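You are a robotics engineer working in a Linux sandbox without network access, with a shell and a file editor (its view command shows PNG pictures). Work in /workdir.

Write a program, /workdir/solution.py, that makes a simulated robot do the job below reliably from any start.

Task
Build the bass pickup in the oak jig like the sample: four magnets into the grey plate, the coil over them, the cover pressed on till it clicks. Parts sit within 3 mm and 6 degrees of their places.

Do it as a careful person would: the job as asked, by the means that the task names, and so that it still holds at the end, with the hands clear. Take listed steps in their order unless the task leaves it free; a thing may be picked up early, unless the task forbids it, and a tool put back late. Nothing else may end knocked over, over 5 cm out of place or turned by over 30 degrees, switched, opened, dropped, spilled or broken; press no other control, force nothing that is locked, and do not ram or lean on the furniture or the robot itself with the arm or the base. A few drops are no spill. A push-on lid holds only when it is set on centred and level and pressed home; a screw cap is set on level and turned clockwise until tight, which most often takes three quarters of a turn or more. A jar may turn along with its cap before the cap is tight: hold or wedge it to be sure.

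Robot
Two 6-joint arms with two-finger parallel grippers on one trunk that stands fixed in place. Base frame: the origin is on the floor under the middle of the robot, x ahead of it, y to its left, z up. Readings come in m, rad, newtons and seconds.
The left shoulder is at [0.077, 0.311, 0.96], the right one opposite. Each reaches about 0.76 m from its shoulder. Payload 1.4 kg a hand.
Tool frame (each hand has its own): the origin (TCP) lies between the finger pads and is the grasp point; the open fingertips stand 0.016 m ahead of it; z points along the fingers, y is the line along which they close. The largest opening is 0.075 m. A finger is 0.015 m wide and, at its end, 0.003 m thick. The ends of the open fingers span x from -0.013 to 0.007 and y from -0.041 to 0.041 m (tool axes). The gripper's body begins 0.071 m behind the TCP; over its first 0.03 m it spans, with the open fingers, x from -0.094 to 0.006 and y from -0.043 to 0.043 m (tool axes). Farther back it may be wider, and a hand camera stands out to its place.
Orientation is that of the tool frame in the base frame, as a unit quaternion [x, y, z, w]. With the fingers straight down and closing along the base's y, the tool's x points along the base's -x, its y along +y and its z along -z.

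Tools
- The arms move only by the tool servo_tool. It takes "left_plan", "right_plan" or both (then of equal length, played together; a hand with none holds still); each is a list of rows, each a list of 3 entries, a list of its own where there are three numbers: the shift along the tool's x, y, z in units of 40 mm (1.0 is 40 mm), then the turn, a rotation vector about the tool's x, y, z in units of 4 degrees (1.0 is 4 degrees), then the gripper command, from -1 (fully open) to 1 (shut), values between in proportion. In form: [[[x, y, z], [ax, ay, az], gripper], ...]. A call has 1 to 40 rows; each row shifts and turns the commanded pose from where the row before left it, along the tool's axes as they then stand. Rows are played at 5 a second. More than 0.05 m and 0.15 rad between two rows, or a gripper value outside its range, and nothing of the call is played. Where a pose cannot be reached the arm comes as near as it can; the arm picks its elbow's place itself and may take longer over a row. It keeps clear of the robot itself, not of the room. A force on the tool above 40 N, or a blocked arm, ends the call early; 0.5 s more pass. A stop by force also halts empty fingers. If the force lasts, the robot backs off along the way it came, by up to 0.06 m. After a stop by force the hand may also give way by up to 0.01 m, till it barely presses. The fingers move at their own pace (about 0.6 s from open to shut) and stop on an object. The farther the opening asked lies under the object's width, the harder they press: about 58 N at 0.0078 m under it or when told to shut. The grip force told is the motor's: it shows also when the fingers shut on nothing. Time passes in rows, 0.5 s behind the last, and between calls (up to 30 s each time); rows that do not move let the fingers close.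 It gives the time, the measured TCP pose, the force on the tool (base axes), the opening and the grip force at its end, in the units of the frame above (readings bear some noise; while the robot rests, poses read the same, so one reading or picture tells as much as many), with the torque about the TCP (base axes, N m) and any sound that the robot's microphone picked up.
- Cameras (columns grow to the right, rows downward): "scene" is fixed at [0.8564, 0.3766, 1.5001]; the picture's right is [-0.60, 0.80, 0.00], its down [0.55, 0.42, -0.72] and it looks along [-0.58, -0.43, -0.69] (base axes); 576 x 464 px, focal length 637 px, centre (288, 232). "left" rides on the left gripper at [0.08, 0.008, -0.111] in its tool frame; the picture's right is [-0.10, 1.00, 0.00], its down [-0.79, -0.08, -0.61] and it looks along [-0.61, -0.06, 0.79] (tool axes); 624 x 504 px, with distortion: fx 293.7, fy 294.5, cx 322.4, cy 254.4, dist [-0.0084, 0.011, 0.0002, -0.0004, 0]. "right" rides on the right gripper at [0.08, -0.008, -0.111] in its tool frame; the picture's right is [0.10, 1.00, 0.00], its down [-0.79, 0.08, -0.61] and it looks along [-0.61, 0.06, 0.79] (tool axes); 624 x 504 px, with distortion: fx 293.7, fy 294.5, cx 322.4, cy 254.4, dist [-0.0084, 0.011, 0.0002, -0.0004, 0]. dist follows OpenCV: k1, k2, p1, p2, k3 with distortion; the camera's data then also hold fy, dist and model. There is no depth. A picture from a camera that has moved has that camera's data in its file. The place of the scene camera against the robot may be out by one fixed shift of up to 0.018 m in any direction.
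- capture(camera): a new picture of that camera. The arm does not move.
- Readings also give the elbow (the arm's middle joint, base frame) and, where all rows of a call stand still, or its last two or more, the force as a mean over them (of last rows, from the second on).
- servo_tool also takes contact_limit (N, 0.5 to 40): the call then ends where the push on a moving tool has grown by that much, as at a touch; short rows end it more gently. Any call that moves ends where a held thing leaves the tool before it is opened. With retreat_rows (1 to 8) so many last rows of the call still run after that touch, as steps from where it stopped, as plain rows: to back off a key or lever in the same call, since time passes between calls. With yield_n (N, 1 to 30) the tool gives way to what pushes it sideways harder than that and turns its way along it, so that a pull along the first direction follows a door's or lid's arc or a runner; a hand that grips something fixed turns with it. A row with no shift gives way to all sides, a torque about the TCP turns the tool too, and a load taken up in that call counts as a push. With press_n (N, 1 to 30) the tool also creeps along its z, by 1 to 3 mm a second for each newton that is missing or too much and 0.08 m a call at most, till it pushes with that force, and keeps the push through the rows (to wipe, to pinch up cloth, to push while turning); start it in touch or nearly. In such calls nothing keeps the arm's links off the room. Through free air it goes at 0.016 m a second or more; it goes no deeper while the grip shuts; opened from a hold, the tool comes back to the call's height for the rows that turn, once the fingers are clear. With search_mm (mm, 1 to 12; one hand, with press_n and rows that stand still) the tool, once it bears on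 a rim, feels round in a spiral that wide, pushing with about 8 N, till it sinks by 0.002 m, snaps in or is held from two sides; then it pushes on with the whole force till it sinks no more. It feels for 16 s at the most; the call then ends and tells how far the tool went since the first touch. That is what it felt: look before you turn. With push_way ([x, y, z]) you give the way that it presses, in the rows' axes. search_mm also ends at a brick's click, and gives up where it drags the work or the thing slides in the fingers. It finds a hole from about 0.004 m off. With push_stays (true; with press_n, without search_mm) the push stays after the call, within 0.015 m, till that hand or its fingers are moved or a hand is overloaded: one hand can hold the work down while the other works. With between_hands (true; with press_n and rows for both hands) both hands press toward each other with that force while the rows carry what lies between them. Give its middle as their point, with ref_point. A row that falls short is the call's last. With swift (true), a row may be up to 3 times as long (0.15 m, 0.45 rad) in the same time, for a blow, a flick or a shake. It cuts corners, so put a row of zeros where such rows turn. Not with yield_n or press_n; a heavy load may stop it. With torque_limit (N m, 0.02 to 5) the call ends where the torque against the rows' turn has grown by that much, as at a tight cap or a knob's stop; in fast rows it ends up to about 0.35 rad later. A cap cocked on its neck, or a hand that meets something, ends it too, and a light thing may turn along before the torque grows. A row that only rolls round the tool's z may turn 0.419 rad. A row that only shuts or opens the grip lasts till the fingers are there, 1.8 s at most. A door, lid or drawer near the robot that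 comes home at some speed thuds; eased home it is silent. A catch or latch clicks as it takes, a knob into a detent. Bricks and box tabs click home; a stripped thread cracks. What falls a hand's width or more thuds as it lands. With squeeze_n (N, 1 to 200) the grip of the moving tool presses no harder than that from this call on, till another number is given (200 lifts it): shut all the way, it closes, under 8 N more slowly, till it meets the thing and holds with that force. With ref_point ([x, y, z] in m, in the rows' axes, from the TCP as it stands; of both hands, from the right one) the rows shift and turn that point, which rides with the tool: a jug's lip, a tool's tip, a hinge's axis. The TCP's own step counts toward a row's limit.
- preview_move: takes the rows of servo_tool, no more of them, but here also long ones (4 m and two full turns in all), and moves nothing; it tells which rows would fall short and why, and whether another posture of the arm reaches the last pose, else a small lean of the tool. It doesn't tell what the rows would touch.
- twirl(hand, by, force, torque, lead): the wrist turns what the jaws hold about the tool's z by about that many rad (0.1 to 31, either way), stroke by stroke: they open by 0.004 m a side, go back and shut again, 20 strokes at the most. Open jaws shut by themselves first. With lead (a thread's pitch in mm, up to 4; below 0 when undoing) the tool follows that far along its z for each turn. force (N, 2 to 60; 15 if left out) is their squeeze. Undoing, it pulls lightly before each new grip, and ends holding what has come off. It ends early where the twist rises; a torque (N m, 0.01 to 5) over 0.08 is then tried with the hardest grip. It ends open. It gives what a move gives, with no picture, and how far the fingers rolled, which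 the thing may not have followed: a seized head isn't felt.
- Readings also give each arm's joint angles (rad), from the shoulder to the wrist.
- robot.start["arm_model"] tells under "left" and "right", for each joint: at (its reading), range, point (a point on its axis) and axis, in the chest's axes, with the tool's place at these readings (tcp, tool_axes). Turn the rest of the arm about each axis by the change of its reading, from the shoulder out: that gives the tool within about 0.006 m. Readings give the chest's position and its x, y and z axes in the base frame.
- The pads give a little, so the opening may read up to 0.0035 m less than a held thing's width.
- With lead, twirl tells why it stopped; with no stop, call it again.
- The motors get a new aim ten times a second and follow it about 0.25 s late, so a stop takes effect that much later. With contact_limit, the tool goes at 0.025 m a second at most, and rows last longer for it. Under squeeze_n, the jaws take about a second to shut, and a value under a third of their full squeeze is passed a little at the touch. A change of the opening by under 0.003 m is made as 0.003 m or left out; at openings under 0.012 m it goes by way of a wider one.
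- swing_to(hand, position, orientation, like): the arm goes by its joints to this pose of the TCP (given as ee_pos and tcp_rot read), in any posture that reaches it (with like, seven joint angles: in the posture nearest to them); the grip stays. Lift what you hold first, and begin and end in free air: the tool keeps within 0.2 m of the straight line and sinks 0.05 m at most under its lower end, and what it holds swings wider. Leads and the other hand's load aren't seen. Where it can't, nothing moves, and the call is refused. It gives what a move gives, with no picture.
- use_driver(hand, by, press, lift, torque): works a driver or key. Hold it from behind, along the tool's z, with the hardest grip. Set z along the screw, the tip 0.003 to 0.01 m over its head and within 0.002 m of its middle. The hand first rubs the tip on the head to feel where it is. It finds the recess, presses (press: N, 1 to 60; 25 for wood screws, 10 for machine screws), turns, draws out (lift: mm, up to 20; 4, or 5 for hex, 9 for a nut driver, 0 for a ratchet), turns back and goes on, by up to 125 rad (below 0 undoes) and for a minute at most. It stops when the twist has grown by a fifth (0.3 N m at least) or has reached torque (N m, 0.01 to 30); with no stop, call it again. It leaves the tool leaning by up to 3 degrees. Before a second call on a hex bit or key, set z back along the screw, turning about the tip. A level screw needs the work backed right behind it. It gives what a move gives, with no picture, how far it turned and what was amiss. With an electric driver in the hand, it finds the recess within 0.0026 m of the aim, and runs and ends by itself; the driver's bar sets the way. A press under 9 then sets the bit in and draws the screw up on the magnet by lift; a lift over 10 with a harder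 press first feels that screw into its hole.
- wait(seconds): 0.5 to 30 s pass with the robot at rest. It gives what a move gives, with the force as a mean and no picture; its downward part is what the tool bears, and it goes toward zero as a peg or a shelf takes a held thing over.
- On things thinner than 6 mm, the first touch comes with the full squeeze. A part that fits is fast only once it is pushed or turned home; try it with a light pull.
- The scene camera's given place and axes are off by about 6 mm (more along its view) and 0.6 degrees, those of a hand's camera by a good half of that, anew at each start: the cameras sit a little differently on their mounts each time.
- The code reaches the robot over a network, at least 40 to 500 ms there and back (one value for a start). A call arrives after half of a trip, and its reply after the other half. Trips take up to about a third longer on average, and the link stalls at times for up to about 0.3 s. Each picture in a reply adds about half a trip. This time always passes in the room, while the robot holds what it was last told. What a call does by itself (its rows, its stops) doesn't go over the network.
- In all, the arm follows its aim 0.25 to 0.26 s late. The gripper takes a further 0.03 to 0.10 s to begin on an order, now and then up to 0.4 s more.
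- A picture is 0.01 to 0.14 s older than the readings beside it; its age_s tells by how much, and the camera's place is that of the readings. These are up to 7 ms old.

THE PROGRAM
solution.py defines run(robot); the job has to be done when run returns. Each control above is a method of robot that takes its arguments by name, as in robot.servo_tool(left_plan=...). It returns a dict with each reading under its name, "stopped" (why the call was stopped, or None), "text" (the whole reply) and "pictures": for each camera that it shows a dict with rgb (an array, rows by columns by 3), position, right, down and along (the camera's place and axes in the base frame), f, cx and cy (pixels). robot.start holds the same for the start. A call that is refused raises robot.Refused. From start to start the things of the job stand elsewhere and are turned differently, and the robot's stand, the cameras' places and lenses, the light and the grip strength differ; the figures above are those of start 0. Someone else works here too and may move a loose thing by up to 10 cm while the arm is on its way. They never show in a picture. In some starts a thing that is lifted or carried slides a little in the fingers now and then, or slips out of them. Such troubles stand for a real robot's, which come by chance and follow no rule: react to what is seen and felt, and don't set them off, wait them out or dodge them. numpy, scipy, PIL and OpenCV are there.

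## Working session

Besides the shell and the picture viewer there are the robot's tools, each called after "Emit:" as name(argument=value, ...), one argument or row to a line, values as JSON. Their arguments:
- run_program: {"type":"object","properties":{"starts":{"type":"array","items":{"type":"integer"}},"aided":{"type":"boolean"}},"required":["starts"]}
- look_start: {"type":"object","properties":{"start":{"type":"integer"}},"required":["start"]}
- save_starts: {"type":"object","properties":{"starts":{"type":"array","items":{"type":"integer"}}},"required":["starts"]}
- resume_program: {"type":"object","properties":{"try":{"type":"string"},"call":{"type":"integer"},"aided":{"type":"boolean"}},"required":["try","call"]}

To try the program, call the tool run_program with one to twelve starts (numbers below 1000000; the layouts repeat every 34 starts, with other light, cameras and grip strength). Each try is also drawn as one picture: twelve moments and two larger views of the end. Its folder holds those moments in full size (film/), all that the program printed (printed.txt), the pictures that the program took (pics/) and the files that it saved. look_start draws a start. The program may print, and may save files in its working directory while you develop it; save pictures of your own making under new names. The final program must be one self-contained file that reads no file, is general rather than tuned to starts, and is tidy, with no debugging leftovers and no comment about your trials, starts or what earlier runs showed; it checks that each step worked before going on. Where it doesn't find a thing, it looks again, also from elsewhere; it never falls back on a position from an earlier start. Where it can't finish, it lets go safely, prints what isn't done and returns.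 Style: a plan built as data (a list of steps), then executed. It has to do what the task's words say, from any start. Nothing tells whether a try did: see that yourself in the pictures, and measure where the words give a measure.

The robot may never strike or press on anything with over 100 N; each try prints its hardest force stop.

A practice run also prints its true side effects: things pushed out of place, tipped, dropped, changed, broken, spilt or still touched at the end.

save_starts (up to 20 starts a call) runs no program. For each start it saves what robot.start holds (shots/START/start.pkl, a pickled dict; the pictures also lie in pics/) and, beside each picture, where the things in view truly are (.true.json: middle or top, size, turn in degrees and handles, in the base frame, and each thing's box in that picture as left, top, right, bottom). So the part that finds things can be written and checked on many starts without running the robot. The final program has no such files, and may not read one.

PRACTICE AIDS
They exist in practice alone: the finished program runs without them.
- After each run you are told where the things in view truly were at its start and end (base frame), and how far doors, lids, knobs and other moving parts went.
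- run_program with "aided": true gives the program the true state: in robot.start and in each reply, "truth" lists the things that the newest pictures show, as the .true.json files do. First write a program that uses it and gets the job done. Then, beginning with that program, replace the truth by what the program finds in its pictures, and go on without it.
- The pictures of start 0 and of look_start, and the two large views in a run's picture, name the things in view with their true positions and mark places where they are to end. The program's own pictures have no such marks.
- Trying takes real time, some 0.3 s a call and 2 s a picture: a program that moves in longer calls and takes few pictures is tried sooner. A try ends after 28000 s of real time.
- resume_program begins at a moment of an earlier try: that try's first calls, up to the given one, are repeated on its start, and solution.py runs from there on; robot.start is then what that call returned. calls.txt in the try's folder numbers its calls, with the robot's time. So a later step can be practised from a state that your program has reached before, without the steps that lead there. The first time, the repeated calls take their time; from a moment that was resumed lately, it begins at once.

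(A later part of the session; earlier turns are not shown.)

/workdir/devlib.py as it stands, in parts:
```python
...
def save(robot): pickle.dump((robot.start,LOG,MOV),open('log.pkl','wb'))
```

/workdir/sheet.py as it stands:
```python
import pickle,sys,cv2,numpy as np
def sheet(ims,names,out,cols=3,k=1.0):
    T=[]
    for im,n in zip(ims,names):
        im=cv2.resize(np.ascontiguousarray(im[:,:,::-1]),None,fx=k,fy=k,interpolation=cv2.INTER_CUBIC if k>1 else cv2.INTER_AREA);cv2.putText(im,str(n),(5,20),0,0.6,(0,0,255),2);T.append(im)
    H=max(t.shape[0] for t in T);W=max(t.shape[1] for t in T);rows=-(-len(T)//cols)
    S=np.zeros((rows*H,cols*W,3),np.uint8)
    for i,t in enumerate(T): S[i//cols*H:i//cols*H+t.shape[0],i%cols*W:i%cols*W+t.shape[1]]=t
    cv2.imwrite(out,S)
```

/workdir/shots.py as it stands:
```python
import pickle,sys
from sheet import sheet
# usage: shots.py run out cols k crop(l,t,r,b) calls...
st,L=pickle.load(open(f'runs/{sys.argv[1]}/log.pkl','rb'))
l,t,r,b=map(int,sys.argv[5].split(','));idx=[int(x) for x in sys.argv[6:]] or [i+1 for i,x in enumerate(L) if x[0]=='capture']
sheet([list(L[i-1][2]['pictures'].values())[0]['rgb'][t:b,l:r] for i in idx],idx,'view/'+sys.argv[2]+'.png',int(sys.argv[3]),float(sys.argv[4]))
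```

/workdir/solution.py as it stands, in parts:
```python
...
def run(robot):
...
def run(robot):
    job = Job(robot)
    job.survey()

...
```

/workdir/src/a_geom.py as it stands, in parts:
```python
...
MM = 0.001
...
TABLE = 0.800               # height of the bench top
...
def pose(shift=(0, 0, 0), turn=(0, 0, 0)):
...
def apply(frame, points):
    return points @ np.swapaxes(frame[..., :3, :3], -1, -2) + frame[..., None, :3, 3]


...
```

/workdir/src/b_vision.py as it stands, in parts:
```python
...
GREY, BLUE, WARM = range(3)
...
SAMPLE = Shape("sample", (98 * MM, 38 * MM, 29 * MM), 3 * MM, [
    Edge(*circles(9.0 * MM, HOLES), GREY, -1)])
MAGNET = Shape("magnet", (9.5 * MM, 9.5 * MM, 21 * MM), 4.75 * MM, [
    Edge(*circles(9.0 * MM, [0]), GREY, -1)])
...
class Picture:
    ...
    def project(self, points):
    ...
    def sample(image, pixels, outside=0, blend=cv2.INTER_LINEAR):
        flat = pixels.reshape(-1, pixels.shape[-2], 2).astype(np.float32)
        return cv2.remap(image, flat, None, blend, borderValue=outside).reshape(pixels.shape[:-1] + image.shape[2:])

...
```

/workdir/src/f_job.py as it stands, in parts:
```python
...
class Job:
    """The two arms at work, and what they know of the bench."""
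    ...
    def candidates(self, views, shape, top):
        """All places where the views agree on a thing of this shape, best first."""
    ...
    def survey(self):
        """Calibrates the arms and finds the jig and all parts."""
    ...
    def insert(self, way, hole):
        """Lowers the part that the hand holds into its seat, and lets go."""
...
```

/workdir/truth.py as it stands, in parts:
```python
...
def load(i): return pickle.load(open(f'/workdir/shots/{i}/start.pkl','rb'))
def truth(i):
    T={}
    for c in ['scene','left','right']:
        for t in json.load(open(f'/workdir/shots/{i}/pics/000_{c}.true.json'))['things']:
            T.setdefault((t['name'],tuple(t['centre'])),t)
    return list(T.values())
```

Emit:
run_program(
  starts=[102,103,104,105,106,107,108,109,110,111,112,113],
  aided=true,
)

```text
start 102: the program ran to its end; ended at 38 s after 18 calls; force stops 0; side effects: none; picture: runs/016_start102/film.png
truly, at the start (base frame, m): copper coil middle [0.442, -0.042, 0.806], turned 60.0 degrees; rod magnet middle [0.544, 0.148, 0.81], turned -148.0 degrees; rod magnet middle [0.378, -0.026, 0.81], turned 38.0 degrees; rod magnet middle [0.403, 0.044, 0.81], turned -91.0 degrees; rod magnet middle [0.557, 0.099, 0.81], turned -76.0 degrees; black pickup cover middle [0.447, 0.182, 0.808], turned -73.0 degrees; mounted sample pickup middle [0.53, -0.15, 0.814], turned -90.0 degrees; grey bobbin plate middle [0.535, 0.0, 0.817], turned -90.0 degrees; ink pad lid middle [0.635, -0.065, 0.814], turned to -0.0 degrees (shut 0.0, open 115.0); black ink pad middle [0.637, -0.065, 0.806], turned -90.0 degrees
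truly, at the end (base frame, m): copper coil middle [0.442, -0.042, 0.806], turned 60.0 degrees; rod magnet middle [0.544, 0.148, 0.81], turned -148.0 degrees; rod magnet middle [0.378, -0.026, 0.81], turned 38.0 degrees; rod magnet middle [0.403, 0.044, 0.81], turned -91.0 degrees; rod magnet middle [0.557, 0.099, 0.81], turned -76.0 degrees; black pickup cover middle [0.447, 0.182, 0.808], turned -73.0 degrees; grey bobbin plate middle [0.535, 0.0, 0.817], turned -90.0 degrees; rubber stamp middle [0.65, 0.04, 0.839], turned -90.0 degrees; ink pad lid middle [0.635, -0.065, 0.814], turned to -0.0 degrees (shut 0.0, open 115.0); black ink pad middle [0.637, -0.065, 0.806], turned -90.0 degrees; mounted sample pickup middle [0.53, -0.15, 0.814], turned -90.0 degrees; maple finish sample middle [0.72, 0.22, 0.806], turned -86.0 degrees; open wax tin middle [0.81, 0.05, 0.81], turned -105.0 degrees; sanding block middle [0.81, -0.06, 0.815], turned 0.0 degrees; white index card middle [0.68, 0.36, 0.8], turned -90.0 degrees; mahogany offcut middle [0.73, -0.19, 0.822], turned -90.0 degrees
truly, parts that move: ink pad lid turns from 0 (shut) to 115 (open) degrees: -0 at the start, -0 to -0 on the way, -0 at the end

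start 103: the program ran to its end; ended at 38 s after 18 calls; force stops 0; side effects: none; picture: runs/016_start103/film.png
truly, at the start (base frame, m): copper coil middle [0.396, -0.198, 0.806], turned -103.0 degrees; rod magnet middle [0.474, 0.018, 0.81], turned -48.0 degrees; rod magnet middle [0.433, 0.078, 0.81], turned -58.0 degrees; rod magnet middle [0.306, -0.097, 0.81], turned -66.0 degrees; rod magnet middle [0.428, -0.118, 0.81], turned 161.0 degrees; black pickup cover middle [0.373, -0.086, 0.808], turned 102.0 degrees; grey bobbin plate middle [0.485, -0.15, 0.817], turned -90.0 degrees; mounted sample pickup middle [0.48, -0.3, 0.814], turned -90.0 degrees; ink pad lid middle [0.585, -0.215, 0.814], turned to -0.0 degrees (shut 0.0, open 115.0); black ink pad middle [0.587, -0.215, 0.806], turned -90.0 degrees; rubber stamp middle [0.6, -0.11, 0.839], turned -90.0 degrees; white index card middle [0.63, 0.21, 0.8], turned -90.0 degrees; mahogany offcut middle [0.68, -0.34, 0.822], turned -90.0 degrees
truly, at the end (base frame, m): copper coil middle [0.396, -0.198, 0.806], turned -103.0 degrees; rod magnet middle [0.474, 0.018, 0.81], turned -48.0 degrees; rod magnet middle [0.433, 0.078, 0.81], turned -58.0 degrees; rod magnet middle [0.306, -0.097, 0.81], turned -66.0 degrees; rod magnet middle [0.428, -0.118, 0.81], turned 161.0 degrees; black pickup cover middle [0.373, -0.086, 0.808], turned 102.0 degrees; grey bobbin plate middle [0.485, -0.15, 0.817], turned -90.0 degrees; rubber stamp middle [0.6, -0.11, 0.839], turned -90.0 degrees; ink pad lid middle [0.585, -0.215, 0.814], turned to -0.0 degrees (shut 0.0, open 115.0); black ink pad middle [0.587, -0.215, 0.806], turned -90.0 degrees; mounted sample pickup middle [0.48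, -0.3, 0.814], turned -90.0 degrees; maple finish sample middle [0.67, 0.07, 0.806], turned -86.0 degrees; open wax tin middle [0.76, -0.1, 0.81], turned -105.0 degrees; mahogany offcut middle [0.68, -0.34, 0.822], turned -90.0 degrees; sanding block middle [0.76, -0.21, 0.815], turned 0.0 degrees; white index card middle [0.63, 0.21, 0.8], turned -90.0 degrees
truly, parts that move: ink pad lid turns from 0 (shut) to 115 (open) degrees: -0 at the start, -0 to -0 on the way, -0 at the end

start 104: the program ran to its end; ended at 34 s after 18 calls; force stops 0; side effects: none; picture: runs/016_start104/film.png
truly, at the start (base frame, m): copper coil middle [0.556, 0.178, 0.806], turned 14.0 degrees; rod magnet middle [0.484, 0.166, 0.81], turned -90.0 degrees; rod magnet middle [0.422, 0.052, 0.81], turned 74.0 degrees; rod magnet middle [0.396, -0.105, 0.81], turned 89.0 degrees; rod magnet middle [0.419, -0.047, 0.81], turned -42.0 degrees; black pickup cover middle [0.413, 0.147, 0.808], turned 40.0 degrees; mounted sample pickup middle [0.53, -0.15, 0.814], turned -90.0 degrees; grey bobbin plate middle [0.535, 0.0, 0.817], turned -90.0 degrees; ink pad lid middle [0.635, -0.065, 0.814], turned to -0.0 degrees (shut 0.0, open 115.0); black ink pad middle [0.637, -0.065, 0.806], turned -90.0 degrees; mahogany offcut middle [0.73, -0.19, 0.822], turned -90.0 degrees; rubber stamp middle [0.65, 0.04, 0.839], turned -90.0 degrees
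truly, at the end (base frame, m): copper coil middle [0.556, 0.178, 0.806], turned 14.0 degrees; rod magnet middle [0.422, 0.052, 0.81], turned 74.0 degrees; rod magnet middle [0.396, -0.105, 0.81], turned 89.0 degrees; rod magnet middle [0.419, -0.047, 0.81], turned -42.0 degrees; black pickup cover middle [0.413, 0.147, 0.808], turned 40.0 degrees; grey bobbin plate middle [0.535, 0.0, 0.817], turned -90.0 degrees; rubber stamp middle [0.65, 0.04, 0.839], turned -90.0 degrees; ink pad lid middle [0.635, -0.065, 0.814], turned to -0.0 degrees (shut 0.0, open 115.0); black ink pad middle [0.637, -0.065, 0.806], turned -90.0 degrees; mounted sample pickup middle [0.53, -0.15, 0.814], turned -90.0 degrees; maple finish sample middle [0.72, 0.22, 0.806], turned -86.0 degrees; open wax tin middle [0.81, 0.05, 0.81], turned -105.0 degrees; sanding block middle [0.81, -0.06, 0.815], turned 0.0 degrees; mahogany offcut middle [0.73, -0.19, 0.822], turned -90.0 degrees; white index card middle [0.68, 0.36, 0.8], turned -90.0 degrees
truly, parts that move: ink pad lid turns from 0 (shut) to 115 (open) degrees: -0 at the start, -0 to -0 on the way, -0 at the end

start 105: the program ran to its end; ended at 43 s after 18 calls; force stops 0; side effects: none; picture: runs/016_start105/film.png
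truly, at the start (base frame, m): copper coil middle [0.566, 0.171, 0.806], turned 83.0 degrees; rod magnet middle [0.419, 0.13, 0.81], turned -180.0 degrees; rod magnet middle [0.372, 0.097, 0.81], turned 40.0 degrees; rod magnet middle [0.409, -0.002, 0.81], turned 165.0 degrees; rod magnet middle [0.443, -0.241, 0.81], turned -58.0 degrees; black pickup cover middle [0.442, -0.045, 0.808], turned -172.0 degrees; mounted sample pickup middle [0.53, -0.2, 0.814], turned -90.0 degrees; grey bobbin plate middle [0.535, -0.05, 0.817], turned -90.0 degrees; ink pad lid middle [0.635, -0.115, 0.814], turned to -0.0 degrees (shut 0.0, open 115.0); black ink pad middle [0.637, -0.115, 0.806], turned -90.0 degrees; rubber stamp middle [0.65, -0.01, 0.839], turned -90.0 degrees
truly, at the end (base frame, m): copper coil middle [0.566, 0.171, 0.806], turned 83.0 degrees; rod magnet middle [0.419, 0.13, 0.81], turned -180.0 degrees; rod magnet middle [0.372, 0.097, 0.81], turned 40.0 degrees; rod magnet middle [0.409, -0.002, 0.81], turned 165.0 degrees; rod magnet middle [0.443, -0.241, 0.81], turned -58.0 degrees; black pickup cover middle [0.442, -0.045, 0.808], turned -172.0 degrees; grey bobbin plate middle [0.535, -0.05, 0.817], turned -90.0 degrees; rubber stamp middle [0.65, -0.01, 0.839], turned -90.0 degrees; ink pad lid middle [0.635, -0.115, 0.814], turned to -0.0 degrees (shut 0.0, open 115.0); mounted sample pickup middle [0.53, -0.2, 0.814], turned -90.0 degrees; black ink pad middle [0.637, -0.115, 0.806], turned -90.0 degrees; mahogany offcut middle [0.73, -0.24, 0.822], turned -90.0 degrees; maple finish sample middle [0.72, 0.17, 0.806], turned -86.0 degrees; open wax tin middle [0.81, 0.0, 0.81], turned -105.0 degrees; sanding block middle [0.81, -0.11,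 0.815], turned 0.0 degrees; white index card middle [0.68, 0.31, 0.8], turned -90.0 degrees
truly, parts that move: ink pad lid turns from 0 (shut) to 115 (open) degrees: -0 at the start, -0 to -0 on the way, -0 at the end

start 106: the program ran to its end; ended at 39 s after 18 calls; force stops 0; side effects: none; picture: runs/016_start106/film.png
truly, at the start (base frame, m): copper coil middle [0.458, 0.086, 0.806], turned 154.0 degrees; rod magnet middle [0.313, 0.065, 0.81], turned -119.0 degrees; rod magnet middle [0.373, -0.177, 0.81], turned 71.0 degrees; rod magnet middle [0.496, -0.029, 0.81], turned -16.0 degrees; rod magnet middle [0.363, -0.123, 0.81], turned 26.0 degrees; black pickup cover middle [0.342, -0.019, 0.808], turned 86.0 degrees; mounted sample pickup middle [0.43, -0.2, 0.814], turned -90.0 degrees; grey bobbin plate middle [0.435, -0.05, 0.817], turned -90.0 degrees; ink pad lid middle [0.535, -0.115, 0.814], turned to -0.0 degrees (shut 0.0, open 115.0); black ink pad middle [0.537, -0.115, 0.806], turned -90.0 degrees; white index card middle [0.58, 0.31, 0.8], turned -90.0 degrees; rubber stamp middle [0.55, -0.01, 0.839], turned -90.0 degrees; mahogany offcut middle [0.63, -0.24, 0.822], turned -90.0 degrees; maple finish sample middle [0.62, 0.17, 0.806], turned -86.0 degrees
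truly, at the end (base frame, m): copper coil middle [0.458, 0.086, 0.806], turned 154.0 degrees; rod magnet middle [0.313, 0.065, 0.81], turned -119.0 degrees; rod magnet middle [0.373, -0.177, 0.81], turned 71.0 degrees; rod magnet middle [0.496, -0.029, 0.81], turned -16.0 degrees; rod magnet middle [0.363, -0.123, 0.81], turned 26.0 degrees; black pickup cover middle [0.342, -0.019, 0.808], turned 86.0 degrees; grey bobbin plate middle [0.435, -0.05, 0.817], turned -90.0 degrees; rubber stamp middle [0.55, -0.01, 0.839], turned -90.0 degrees; ink pad lid middle [0.535, -0.115, 0.814], turned to -0.0 degrees (shut 0.0, open 115.0); black ink pad middle [0.537, -0.115, 0.806], turned -90.0 degrees; mounted sample pickup middle [0.43, -0.2, 0.814], turned -90.0 degrees; maple finish sample middle [0.62, 0.17, 0.806], turned -86.0 degrees; open wax tin middle [0.71, 0.0, 0.81], turned -105.0 degrees; sanding block middle [0.71, -0.11, 0.815], turned 0.0 degrees; mahogany offcut middle [0.63, -0.24, 0.822], turned -90.0 degrees; clear water beaker middle [0.87, -0.05, 0.855], turned -90.0 degrees
truly, parts that move: ink pad lid turns from 0 (shut) to 115 (open) degrees: -0 at the start, -0 to -0 on the way, -0 at the end; control plate volume knob turns from 0 (shut) to 300 (open) degrees: 0 at the start, 0 to 0 on the way, 0 at the end

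start 107: the program ran to its end; ended at 35 s after 16 calls; force stops 0; side effects: none; picture: runs/016_start107/film.png
truly, at the start (base frame, m): copper coil middle [0.404, -0.144, 0.806], turned 63.0 degrees; rod magnet middle [0.466, -0.205, 0.81], turned -117.0 degrees; rod magnet middle [0.372, -0.03, 0.81], turned 150.0 degrees; rod magnet middle [0.581, 0.008, 0.81], turned 66.0 degrees; rod magnet middle [0.421, -0.066, 0.81], turned 115.0 degrees; black pickup cover middle [0.521, -0.045, 0.808], turned -163.0 degrees; mounted sample pickup middle [0.53, -0.3, 0.814], turned -90.0 degrees; grey bobbin plate middle [0.535, -0.15, 0.817], turned -90.0 degrees; ink pad lid middle [0.635, -0.215, 0.814], turned to -0.0 degrees (shut 0.0, open 115.0); black ink pad middle [0.637, -0.215, 0.806], turned -90.0 degrees; rubber stamp middle [0.65, -0.11, 0.839], turned -90.0 degrees; white index card middle [0.68, 0.21, 0.8], turned -90.0 degrees
truly, at the end (base frame, m): copper coil middle [0.404, -0.144, 0.806], turned 63.0 degrees; rod magnet middle [0.466, -0.205, 0.81], turned -117.0 degrees; rod magnet middle [0.372, -0.03, 0.81], turned 150.0 degrees; rod magnet middle [0.581, 0.008, 0.81], turned 66.0 degrees; rod magnet middle [0.421, -0.066, 0.81], turned 115.0 degrees; black pickup cover middle [0.521, -0.045, 0.808], turned -163.0 degrees; grey bobbin plate middle [0.535, -0.15, 0.817], turned -90.0 degrees; rubber stamp middle [0.65, -0.11, 0.839], turned -90.0 degrees; maple finish sample middle [0.72, 0.07, 0.806], turned -86.0 degrees; white index card middle [0.68, 0.21, 0.8], turned -90.0 degrees; ink pad lid middle [0.635, -0.215, 0.814], turned to -0.0 degrees (shut 0.0, open 115.0); black ink pad middle [0.637,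 -0.215, 0.806], turned -90.0 degrees; mounted sample pickup middle [0.53, -0.3, 0.814], turned -90.0 degrees; open wax tin middle [0.81, -0.1, 0.81], turned -105.0 degrees
truly, parts that move: ink pad lid turns from 0 (shut) to 115 (open) degrees: -0 at the start, -0 to -0 on the way, -0 at the end

start 108: the program ran to its end; ended at 40 s after 18 calls; force stops 0; side effects: none; picture: runs/016_start108/film.png
truly, at the start (base frame, m): copper coil middle [0.436, 0.044, 0.806], turned -115.0 degrees; rod magnet middle [0.503, 0.139, 0.81], turned -90.0 degrees; rod magnet middle [0.459, 0.137, 0.81], turned -77.0 degrees; rod magnet middle [0.423, -0.065, 0.81], turned -14.0 degrees; rod magnet middle [0.435, -0.131, 0.81], turned 8.0 degrees; black pickup cover middle [0.442, 0.256, 0.808], turned -123.0 degrees; mounted sample pickup middle [0.53, -0.1, 0.814], turned -90.0 degrees; grey bobbin plate middle [0.535, 0.05, 0.817], turned -90.0 degrees
truly, at the end (base frame, m): copper coil middle [0.436, 0.044, 0.806], turned -115.0 degrees; rod magnet middle [0.503, 0.139, 0.81], turned -90.0 degrees; rod magnet middle [0.459, 0.137, 0.81], turned -77.0 degrees; rod magnet middle [0.423, -0.065, 0.81], turned -14.0 degrees; rod magnet middle [0.435, -0.131, 0.81], turned 8.0 degrees; black pickup cover middle [0.442, 0.256, 0.808], turned -123.0 degrees; grey bobbin plate middle [0.535, 0.05, 0.817], turned -90.0 degrees; rubber stamp middle [0.65, 0.09, 0.839], turned -90.0 degrees; ink pad lid middle [0.635, -0.015, 0.814], turned to -0.0 degrees (shut 0.0, open 115.0); black ink pad middle [0.637, -0.015, 0.806], turned -90.0 degrees; mounted sample pickup middle [0.53, -0.1, 0.814], turned -90.0 degrees; maple finish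 sample middle [0.72, 0.27, 0.806], turned -86.0 degrees; open wax tin middle [0.81, 0.1, 0.81], turned -105.0 degrees; sanding block middle [0.81, -0.01, 0.815], turned 0.0 degrees; mahogany offcut middle [0.73, -0.14, 0.822], turned -90.0 degrees; white index card middle [0.68, 0.41, 0.8], turned -90.0 degrees
truly, parts that move: ink pad lid turns from 0 (shut) to 115 (open) degrees: -0 at the start, -0 to -0 on the way, -0 at the end

start 109: the program ran to its end; ended at 44 s after 18 calls; force stops 0; side effects: none; picture: runs/016_start109/film.png
truly, at the start (base frame, m): copper coil middle [0.383, -0.115, 0.806], turned -2.0 degrees; rod magnet middle [0.398, -0.072, 0.81], turned 60.0 degrees; rod magnet middle [0.478, -0.05, 0.81], turned 156.0 degrees; rod magnet middle [0.436, -0.072, 0.81], turned -112.0 degrees; rod magnet middle [0.365, 0.028, 0.81], turned 86.0 degrees; black pickup cover middle [0.498, 0.144, 0.808], turned 174.0 degrees; mounted sample pickup middle [0.53, -0.2, 0.814], turned -90.0 degrees; grey bobbin plate middle [0.535, -0.05, 0.817], turned -90.0 degrees; ink pad lid middle [0.635, -0.115, 0.814], turned to -0.0 degrees (shut 0.0, open 115.0); black ink pad middle [0.637, -0.115, 0.806], turned -90.0 degrees; rubber stamp middle [0.65, -0.01, 0.839], turned -90.0 degrees
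truly, at the end (base frame, m): copper coil middle [0.383, -0.115, 0.806], turned -2.0 degrees; rod magnet middle [0.398, -0.072, 0.81], turned 60.0 degrees; rod magnet middle [0.478, -0.05, 0.81], turned 156.0 degrees; rod magnet middle [0.436, -0.072, 0.81], turned -112.0 degrees; rod magnet middle [0.365, 0.028, 0.81], turned 86.0 degrees; black pickup cover middle [0.498, 0.144, 0.808], turned 174.0 degrees; grey bobbin plate middle [0.535, -0.05, 0.817], turned -90.0 degrees; mounted sample pickup middle [0.53, -0.2, 0.814], turned -90.0 degrees; ink pad lid middle [0.635, -0.115, 0.814], turned to -0.0 degrees (shut 0.0, open 115.0); black ink pad middle [0.637, -0.115, 0.806], turned -90.0 degrees; rubber stamp middle [0.65, -0.01, 0.839], turned -90.0 degrees; mahogany offcut middle [0.73, -0.24, 0.822], turned -90.0 degrees; maple finish sample middle [0.72, 0.17, 0.806], turned -86.0 degrees; sanding block middle [0.81, -0.11, 0.815], turned 0.0 degrees; open wax tin middle [0.81, 0.0, 0.81], turned -105.0 degrees
truly, parts that move: ink pad lid turns from 0 (shut) to 115 (open) degrees: -0 at the start, -0 to -0 on the way, -0 at the end

start 110: the program ran to its end; ended at 44 s after 18 calls; force stops 0; side effects: none; picture: runs/016_start110/film.png
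truly, at the start (base frame, m): copper coil middle [0.498, 0.141, 0.806], turned 48.0 degrees; rod magnet middle [0.524, 0.043, 0.81], turned -168.0 degrees; rod magnet middle [0.397, 0.037, 0.81], turned -35.0 degrees; rod magnet middle [0.509, 0.206, 0.81], turned 53.0 degrees; rod magnet middle [0.401, 0.108, 0.81], turned 170.0 degrees; black pickup cover middle [0.408, -0.064, 0.808], turned 63.0 degrees; grey bobbin plate middle [0.535, -0.05, 0.817], turned -90.0 degrees; mounted sample pickup middle [0.53, -0.2, 0.814], turned -90.0 degrees; ink pad lid middle [0.635, -0.115, 0.814], turned to -0.0 degrees (shut 0.0, open 115.0); black ink pad middle [0.637, -0.115, 0.806], turned -90.0 degrees; rubber stamp middle [0.65, -0.01, 0.839], turned -90.0 degrees
truly, at the end (base frame, m): copper coil middle [0.498, 0.141, 0.806], turned 48.0 degrees; rod magnet middle [0.524, 0.043, 0.81], turned -168.0 degrees; rod magnet middle [0.397, 0.037, 0.81], turned -35.0 degrees; rod magnet middle [0.509, 0.206, 0.81], turned 53.0 degrees; rod magnet middle [0.401, 0.108, 0.81], turned 170.0 degrees; black pickup cover middle [0.408, -0.064, 0.808], turned 63.0 degrees; grey bobbin plate middle [0.535, -0.05, 0.817], turned -90.0 degrees; rubber stamp middle [0.65, -0.01, 0.839], turned -90.0 degrees; ink pad lid middle [0.635, -0.115, 0.814], turned to -0.0 degrees (shut 0.0, open 115.0); black ink pad middle [0.637, -0.115, 0.806], turned -90.0 degrees; mounted sample pickup middle [0.53, -0.2, 0.814], turned -90.0 degrees; maple finish sample middle [0.72, 0.17, 0.806], turned -86.0 degrees; open wax tin middle [0.81, 0.0, 0.81], turned -105.0 degrees; sanding block middle [0.81, -0.11, 0.815], turned 0.0 degrees; mahogany offcut middle [0.73, -0.24, 0.822],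 turned -90.0 degrees; white index card middle [0.68, 0.31, 0.8], turned -90.0 degrees
truly, parts that move: ink pad lid turns from 0 (shut) to 115 (open) degrees: -0 at the start, -0 to -0 on the way, -0 at the end

start 111: the program ran to its end; ended at 38 s after 18 calls; force stops 0; side effects: none; picture: runs/016_start111/film.png
truly, at the start (base frame, m): copper coil middle [0.543, 0.237, 0.806], turned -154.0 degrees; rod magnet middle [0.404, -0.062, 0.81], turned 158.0 degrees; rod magnet middle [0.464, -0.081, 0.81], turned -164.0 degrees; rod magnet middle [0.588, 0.142, 0.81], turned 65.0 degrees; rod magnet middle [0.466, 0.174, 0.81], turned -27.0 degrees; black pickup cover middle [0.423, 0.06, 0.808], turned 60.0 degrees; mounted sample pickup middle [0.53, -0.1, 0.814], turned -90.0 degrees; grey bobbin plate middle [0.535, 0.05, 0.817], turned -90.0 degrees; mahogany offcut middle [0.73, -0.14, 0.822], turned -90.0 degrees; ink pad lid middle [0.635, -0.015, 0.814], turned to -0.0 degrees (shut 0.0, open 115.0); black ink pad middle [0.637, -0.015, 0.806], turned -90.0 degrees; rubber stamp middle [0.65, 0.09, 0.839], turned -90.0 degrees
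truly, at the end (base frame, m): copper coil middle [0.543, 0.237, 0.806], turned -154.0 degrees; rod magnet middle [0.404, -0.062, 0.81], turned 158.0 degrees; rod magnet middle [0.464, -0.081, 0.81], turned -164.0 degrees; rod magnet middle [0.588, 0.142, 0.81], turned 65.0 degrees; rod magnet middle [0.466, 0.174, 0.81], turned -27.0 degrees; black pickup cover middle [0.423, 0.06, 0.808], turned 60.0 degrees; grey bobbin plate middle [0.535, 0.05, 0.817], turned -90.0 degrees; rubber stamp middle [0.65, 0.09, 0.839], turned -90.0 degrees; ink pad lid middle [0.635, -0.015, 0.814], turned to -0.0 degrees (shut 0.0, open 115.0); black ink pad middle [0.637, -0.015, 0.806], turned -90.0 degrees; mounted sample pickup middle [0.53, -0.1, 0.814], turned -90.0 degrees; maple finish sample middle [0.72, 0.27, 0.806], turned -86.0 degrees; open wax tin middle [0.81, 0.1, 0.81], turned -105.0 degrees; sanding block middle [0.81, -0.01, 0.815], turned 0.0 degrees; mahogany offcut middle [0.73, -0.14, 0.822], turned -90.0 degrees; white index card middle [0.68, 0.41, 0.8], turned -90.0 degrees
truly, parts that move: ink pad lid turns from 0 (shut) to 115 (open) degrees: -0 at the start, -0 to -0 on the way, -0 at the end

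start 112: the program ran to its end; ended at 32 s after 16 calls; force stops 0; side effects: none; picture: runs/016_start112/film.png
truly, at the start (base frame, m): copper coil middle [0.496, -0.058, 0.806], turned -82.0 degrees; rod magnet middle [0.491, -0.13, 0.81], turned 52.0 degrees; rod magnet middle [0.513, 0.151, 0.81], turned -5.0 degrees; rod magnet middle [0.482, 0.011, 0.81], turned 166.0 degrees; rod magnet middle [0.542, 0.184, 0.81], turned 116.0 degrees; black pickup cover middle [0.46, 0.128, 0.808], turned -97.0 degrees; mounted sample pickup middle [0.58, -0.2, 0.814], turned -90.0 degrees
truly, at the end (base frame, m): copper coil middle [0.496, -0.058, 0.806], turned -82.0 degrees; rod magnet middle [0.491, -0.13, 0.81], turned 52.0 degrees; rod magnet middle [0.513, 0.151, 0.81], turned -5.0 degrees; rod magnet middle [0.482, 0.011, 0.81], turned 166.0 degrees; rod magnet middle [0.542, 0.184, 0.81], turned 116.0 degrees; black pickup cover middle [0.46, 0.128, 0.808], turned -97.0 degrees; grey bobbin plate middle [0.585, -0.05, 0.817], turned -90.0 degrees; rubber stamp middle [0.7, -0.01, 0.839], turned -90.0 degrees; ink pad lid middle [0.685, -0.115, 0.814], turned to -0.0 degrees (shut 0.0, open 115.0); mounted sample pickup middle [0.58, -0.2, 0.814], turned -90.0 degrees; black ink pad middle [0.687, -0.115, 0.806], turned -90.0 degrees; maple finish sample middle [0.77, 0.17, 0.806], turned -86.0 degrees; white index card middle [0.73, 0.31, 0.8], turned -90.0 degrees; open wax tin middle [0.86, 0.0, 0.81], turned -105.0 degrees
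truly, parts that move: ink pad lid turns from 0 (shut) to 115 (open) degrees: -0 at the start, -0 to -0 on the way, -0 at the end

start 113: the program ran to its end; ended at 42 s after 18 calls; force stops 0; side effects: none; picture: runs/016_start113/film.png
truly, at the start (base frame, m): copper coil middle [0.361, -0.045, 0.806], turned -68.0 degrees; rod magnet middle [0.466, 0.167, 0.81], turned 126.0 degrees; rod magnet middle [0.37, 0.103, 0.81], turned 46.0 degrees; rod magnet middle [0.321, 0.122, 0.81], turned 81.0 degrees; rod magnet middle [0.406, -0.213, 0.81], turned -103.0 degrees; black pickup cover middle [0.352, -0.225, 0.808], turned 95.0 degrees; mounted sample pickup middle [0.48, -0.25, 0.814], turned -90.0 degrees; grey bobbin plate middle [0.485, -0.1, 0.817], turned -90.0 degrees; ink pad lid middle [0.585, -0.165, 0.814], turned to -0.0 degrees (shut 0.0, open 115.0); black ink pad middle [0.587, -0.165, 0.806], turned -90.0 degrees; rubber stamp middle [0.6, -0.06, 0.839], turned -90.0 degrees; mahogany offcut middle [0.68, -0.29, 0.822], turned -90.0 degrees
truly, at the end (base frame, m): copper coil middle [0.361, -0.045, 0.806], turned -68.0 degrees; rod magnet middle [0.466, 0.167, 0.81], turned 126.0 degrees; rod magnet middle [0.37, 0.103, 0.81], turned 46.0 degrees; rod magnet middle [0.321, 0.122, 0.81], turned 81.0 degrees; rod magnet middle [0.406, -0.213, 0.81], turned -103.0 degrees; black pickup cover middle [0.352, -0.225, 0.808], turned 95.0 degrees; grey bobbin plate middle [0.485, -0.1, 0.817], turned -90.0 degrees; rubber stamp middle [0.6, -0.06, 0.839], turned -90.0 degrees; ink pad lid middle [0.585, -0.165, 0.814], turned to -0.0 degrees (shut 0.0, open 115.0); black ink pad middle [0.587, -0.165, 0.806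], turned -90.0 degrees; mounted sample pickup middle [0.48, -0.25, 0.814], turned -90.0 degrees; maple finish sample middle [0.67, 0.12, 0.806], turned -86.0 degrees; open wax tin middle [0.76, -0.05, 0.81], turned -105.0 degrees; sanding block middle [0.76, -0.16, 0.815], turned 0.0 degrees; mahogany offcut middle [0.68, -0.29, 0.822], turned -90.0 degrees; white index card middle [0.63, 0.26, 0.8], turned -90.0 degrees
truly, parts that move: ink pad lid turns from 0 (shut) to 115 (open) degrees: -0 at the start, -0 to -0 on the way, -0 at the end
```

```bash
cd /workdir && cat > rep.py <<'EOF'
import pickle,os,glob,numpy as np
class End(BaseException): pass
def namespace():
    os.makedirs('/workdir/rp',exist_ok=True);os.chdir('/workdir/rp')
    if os.path.exists('say.txt'): os.remove('say.txt')
    G={'__name__':'sol'};exec(compile(open('/workdir/solution.py').read(),'/workdir/solution.py','exec'),G)
    return G
def fake(run,limit=10**9):
    st,L=pickle.load(open(f'/workdir/runs/{run}/log.pkl','rb'))
    class Fake:
        class Refused(Exception): pass
        start=st;i=0;log=L
        def __getattr__(s,name):
            def call(**kw):
                if s.i>=min(len(L),limit): raise End('log ends')
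                n,k,r=L[s.i];s.i+=1
                if n!=name: raise End(f'diverged at {s.i}: {n} vs {name}')
                if isinstance(r,str): raise s.Refused(r)
                return r
            return call
    return Fake()
def true_parts(run):
    from truth import truth
    T=truth(int(run.split('start')[1])%34)
    return lambda name: np.array([t['centre'][:2] for t in T if t['name']==name])
EOF
grep -h "^magnet\|^coil\|^cover\|^sample\|Trouble" runs/016_*/say.txt | sed 's/np.float64//g; s/array//g; s/[()]//g; s/  */ /g' | cut -c1-230 | grep -v "^sample"
```

```text
coil [0.84, [ 60., 446., -50.], 0.2, [ 60., 438., -61.], 0.09, [ 60., 452., -37.]]
cover [0.5, [104., 457., 175.], 0.0, [104., 452., 194.], 0.0, [104., 462., 157.]]
magnet [0.8, [ 0., 410., 38.], 0.76, [ 0., 565., 88.], 0.75, [ 0., 553., 139.], 0.68, [ -0., 382., -31.], 0.66, [ 0., 636., -93.], 0.66, [ 0., 636., -57.], 0.5, [ 0., 292., 93.]]
coil [0.74, [ 76., 403., -204.], 0.22, [ 72., 399., -215.], 0.16, [ 76., 406., -189.]]
cover [0.8, [100., 380., -89.], 0.2, [ 100., 387., -109.], 0.0, [100., 381., -72.], 0.0, [ 104., 387., -127.]]
magnet [0.82, [ -0., 435., -127.], 0.8, [ -0., 485., 8.], 0.78, [ -0., 447., 69.], 0.67, [ 0., 315., -103.], 0.64, [ 0., 588., -247.], 0.64, [ -0., 583., -242.], 0.5, [ -0., 283., 58.]]
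coil [0.49, [ 12., 571., 171.], 0.35, [ 12., 584., 173.], 0.33, [ 12., 558., 168.]]
cover [0.67, [ 40., 428., 142.], 0.0, [ 40., 414., 130.], 0.0, [ 40., 443., 153.], 0.0, [ 40., 399., 118.]]
magnet [0.84, [ 0., 434., 48.], 0.83, [ 0., 431., -50.], 0.8, [ -0., 407., -108.], 0.68, [ 0., 644., -89.], 0.67, [ -0., 499., 161.], 0.64, [ -0., 642., -55.], 0.38, [ -0., 641., -65.]]
coil [0.66, [ 84., 575., 170.], 0.36, [ 84., 573., 157.], 0.35, [ 84., 577., 184.], 0.0, [ 88., 512., -56.]]
cover [0.83, [ 8., 452., -46.], 0.12, [ 8., 471., -42.], 0.0, [ 8., 432., -49.], 0.0, [ 12., 490., -39.]]
magnet [0.81, [ 0., 422., -3.], 0.72, [ 0., 385., 95.], 0.68, [ 0., 645., -138.], 0.67, [ 0., 432., 128.], 0.6, [ -0., 645., -100.], 0.5, [ 0., 455., -245.], 0.45, [ 0., 642., -107.]]
coil [0.74, [152., 452., 86.], 0.45, [152., 440., 92.], 0.27, [152., 471., 75.], 0.15, [152., 465., 80.]]
cover [0.8, [ 84., 335., -22.], 0.16, [ 84., 338., -3.], 0.0, [ 84., 334., -41.], 0.0, [ 84., 339., 17.]]
magnet [0.86, [ 0., 490., -32.], 0.8, [ 0., 356., -125.], 0.75, [ 0., 307., 62.], 0.67, [ 0., 366., -179.], 0.63, [ 0., 525., -94.], 0.62, [ 0., 525., -102.], 0.61, [ 0., 525., -139.]]
coil [0.63, [ 64., 399., -153.], 0.0, [ 64., 393., -165.], 0.0, [ 64., 405., -140.]]
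cover [0.8, [ 16., 518., -55.], 0.0, [ 16., 500., -60.], 0.0, [ 16., 536., -50.]]
magnet [0.81, [ 0., 418., -75.], 0.8, [ -0., 581., -6.], 0.78, [ 0., 371., -39.], 0.75, [ -0., 458., -216.], 0.56, [ 0., 624., -213.], 0.5, [ 0., 279., 56.], 0.41, [ -0., 626., -250.]]
coil [0.83, [ 64., 445., 33.], 0.25, [ 64., 453., 46.], 0.25, [ 64., 439., 20.]]
cover [0.44, [ 56., 460., 247.], 0.0, [ 56., 449., 231.], 0.0, [ 56., 470., 262.]]
magnet [0.8, [ -0., 517., 127.], 0.79, [ -0., 432., -74.], 0.73, [ -0., 472., 128.], 0.71, [ -0., 444., -140.], 0.67, [ -0., 644., -45.], 0.66, [ -0., 644., -10.], 0.5, [ -0., 607., -235.]]
coil [0.75, [ 176., 379., -114.], 0.58, [ -0., 367., -114.], 0.21, [ 176., 394., -116.], 0.0, [ -0., 368., -132.]]
cover [0.75, [172., 494., 144.], 0.0, [172., 476., 146.], 0.0, [168., 513., 140.], 0.0, [172., 458., 148.]]
magnet [0.86, [ -0., 475., -52.], 0.79, [ 0., 395., -73.], 0.79, [ -0., 434., -73.], 0.71, [ -0., 362., 28.], 0.64, [ -0., 629., -136.], 0.42, [ 0., 631., -98.], 0.41, [ -0., 629., -119.]]
coil [0.5, [ 48., 490., 149.], 0.33, [ 48., 479., 136.]]
cover [0.86, [ 64., 405., -57.], 0.12, [ 64., 413., -40.], 0.0, [ 64., 397., -75.], 0.0, [ 64., 388., -92.]]
magnet [0.8, [ -0., 520., 52.], 0.8, [ -0., 395., 115.], 0.79, [ -0., 393., 43.], 0.67, [ -0., 501., 214.], 0.65, [ -0., 633., -122.], 0.6, [ -0., 631., -85.], 0.33, [ -0., 273., 50.]]
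coil [0.44, [ 24., 563., 215.]]
cover [0.86, [ 56., 433., 44.], 0.14, [ 60., 443., 60.], 0.0, [ 56., 422., 27.], 0.0, [ 56., 453., 75.]]
magnet [0.83, [ 0., 467., -100.], 0.81, [ -0., 408., -77.], 0.8, [ 0., 602., 117.], 0.67, [ 0., 482., 155.], 0.66, [ 0., 638., -58.], 0.5, [ -0., 598., -247.], 0.5, [ 0., 295., 93.]]
coil [0.81, [ 96., 490., -61.], 0.4, [ 96., 489., -48.], 0.34, [ 96., 491., -75.]]
cover [0.67, [ 84., 454., 126.], 0.28, [ 84., 457., 146.], 0.0, [ 80., 452., 107.], 0.0, [ 80., 449., 88.]]
magnet [0.83, [ 0., 475., 11.], 0.75, [ 0., 483., -130.], 0.59, [ 0., 674., -134.], 0.58, [ -0., 675., -98.], 0.5, [ 0., 506., 150.], 0.5, [ 0., 535., 182.], 0.29, [ 0., 636., -167.]]
coil [0.85, [112., 354., -44.], 0.41, [112., 350., -34.], 0.21, [112., 360., -58.]]
cover [0.5, [ 96., 343., -225.], 0.5, [ 96., 344., -244.], 0.0, [ 96., 341., -205.], 0.0, [ 96., 346., -263.]]
magnet [0.7, [ 0., 361., 102.], 0.67, [ 0., 313., 122.], 0.59, [ -0., 574., -184.], 0.55, [ 0., 574., -145.], 0.5, [ 0., 397., -213.], 0.5, [ -0., 457., 167.], 0.35, [ -0., 456., -268.]]
```

```bash
cd /workdir && python3 shots.py 016_start113 a 4 0.75 0,0,624,400
```

```text
(no output)
```

View /workdir/view/a.png

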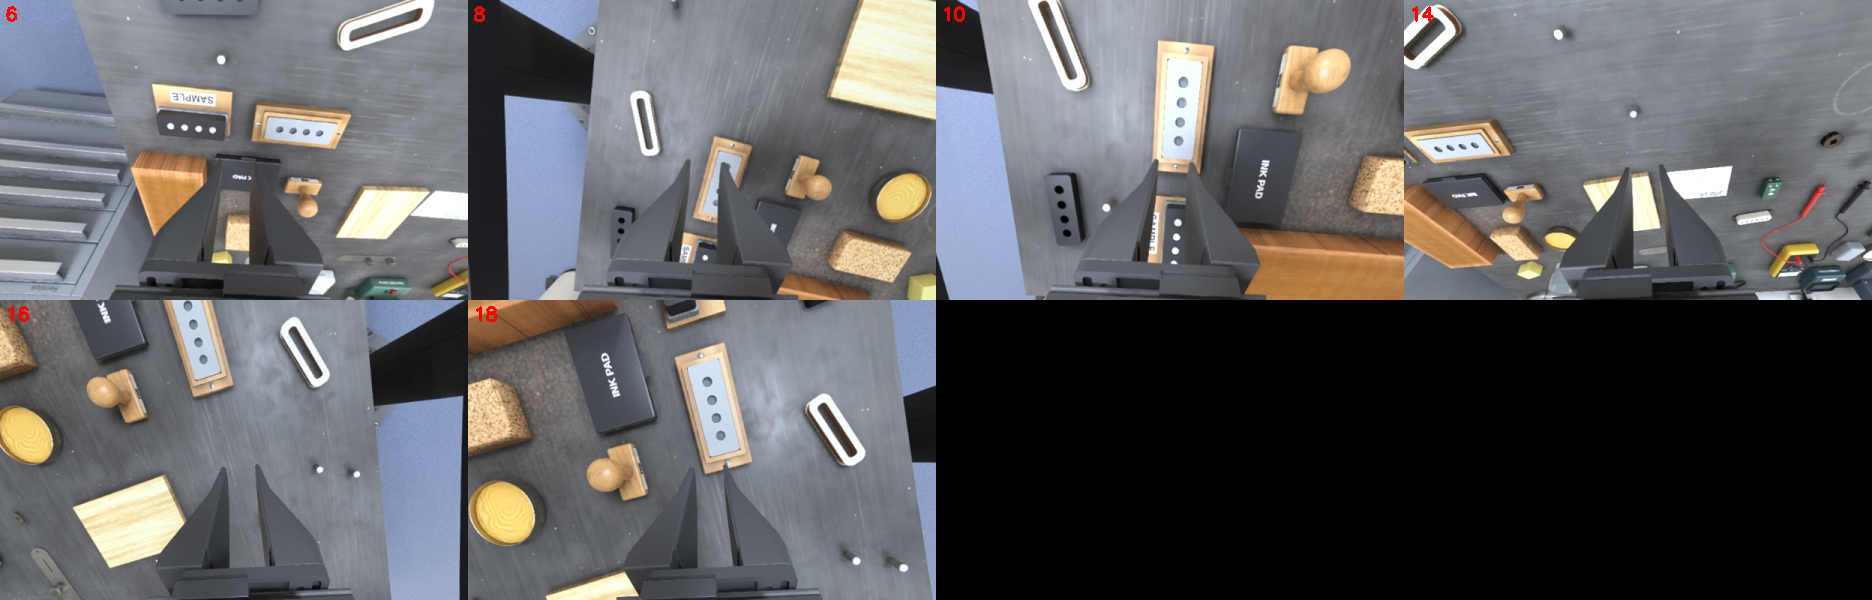

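```bash
cd /workdir && cat > t6.py <<'EOF'
from rep import *
import sys
sys.path.insert(0,'/workdir')
G=namespace();globals().update({k:v for k,v in G.items() if not k.startswith('__')})
rows=[]
for run in sorted(os.path.basename(p) for p in glob.glob('/workdir/runs/016_*')):
    tp=true_parts(run);job=Job(fake(run));out={}
    def take_in(views,wanted):
        job.sample=job.candidates(views,SAMPLE,TABLE+29*MM)[0][1]
        out['r']=job.candidates(views,MAGNET,TABLE+21*MM);return True
    job.take_in=take_in;job.survey()
    plate=tp('grey bobbin plate'); plate=plate[0] if len(plate) else tp('mounted sample pickup')[0]+[.005,.15]
    for rating,thing,sightings in out['r']:
        p=thing.place[1:]-job.jig.place[1:]+plate
        real=np.linalg.norm(tp('rod magnet')-p,axis=1).min()<.012
        for view,s in sightings.items():
            if not s: continue
            pic=view.picture;a=np.arange(16)*np.pi/8
            def ring(r): return pic.sample(pic.channels[GREY],pic.project(apply(s.pose,np.c_[np.cos(a),np.sin(a),0*a]*r*MM))[None])[0]
            inner=np.r_[ring(1),ring(2.5)];outer=np.r_[ring(7.5),ring(10)]
            rows.append((real,np.percentile(inner,10),np.median(inner),np.median(outer),np.percentile(outer,90),s.found,np.linalg.norm(s.pose[:3,3])*1000,int(run[-3:]),*(p*1000)))
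rows=np.array(rows);np.save('/workdir/rp/rows.npy',rows)
f=(rows[:,1]-rows[:,4])/(rows[:,2]-rows[:,3])
for real in (1,0):
    m=rows[:,0]==real;print(real,m.sum(),'plain',np.percentile(f[m],[0,5,25,50,75,95,100]),'ratio',np.percentile(rows[m,2]/rows[m,3],[0,5,50,95,100]))
m=(rows[:,0]==0)&(f>.35)|(rows[:,0]==1)&(f<.55);print(np.c_[rows[m],f[m]])
EOF
time python3 t6.py
```

```text
1 175 plain [0.75 0.86 0.9  0.93 0.94 0.97 0.97] ratio [1.47 1.66 2.07 2.53 2.88]
0 180 plain [-18.51  -2.23  -0.44  -0.11   0.11   0.58  39.89] ratio [0.94 1.03 2.6  3.3  3.4 ]
[[   0.     93.14  118.13  126.06  143.92    1.    332.76  102.    286.25  102.5     6.4 ]
 [   0.    221.05  233.53   84.03  165.61    0.75  329.01  105.    631.25  -93.75    0.37]
 [   0.    112.46  134.04  135.16  153.09    1.    344.47  105.    271.25   60.     36.48]
 [   0.    230.71  242.47   82.75  122.74    1.    411.72  107.    630.   -197.5     0.68]
 [   0.    127.27  149.48  150.51  168.42    1.    360.11  107.    281.25   67.5    39.89]
 [   0.    139.25  146.3    97.33  119.89    1.    391.37  108.    592.5  -223.75    0.4 ]
 [   0.     96.78  114.22  118.07  135.04    1.    361.34  108.    273.75   51.25    9.93]
 [   0.    109.06  125.39  128.51  147.27    1.    358.55  109.    278.75   45.     12.24]
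 [   0.    194.51  206.46   62.8   112.05    1.    422.91  110.    633.75  -92.5     0.57]
 [   0.    102.24  109.27  114.64  130.5     1.    355.88  110.    273.75   41.25    5.26]
 [   0.     89.49  110.01  114.96  130.24    1.    349.46  110.    283.75   53.75    8.23]
 [   0.    140.63  145.75  102.25  118.38    1.    393.08  111.    588.75 -225.      0.51]
 [   0.    128.72  148.42   86.67   98.95    1.    315.34  112.    372.5    -7.5     0.48]
 [   0.    120.84  145.03  150.32  165.11    1.    350.1   113.    285.     46.25    8.38]]
real	1m17.659s
user	1m16.838s
sys	0m1.200s
```

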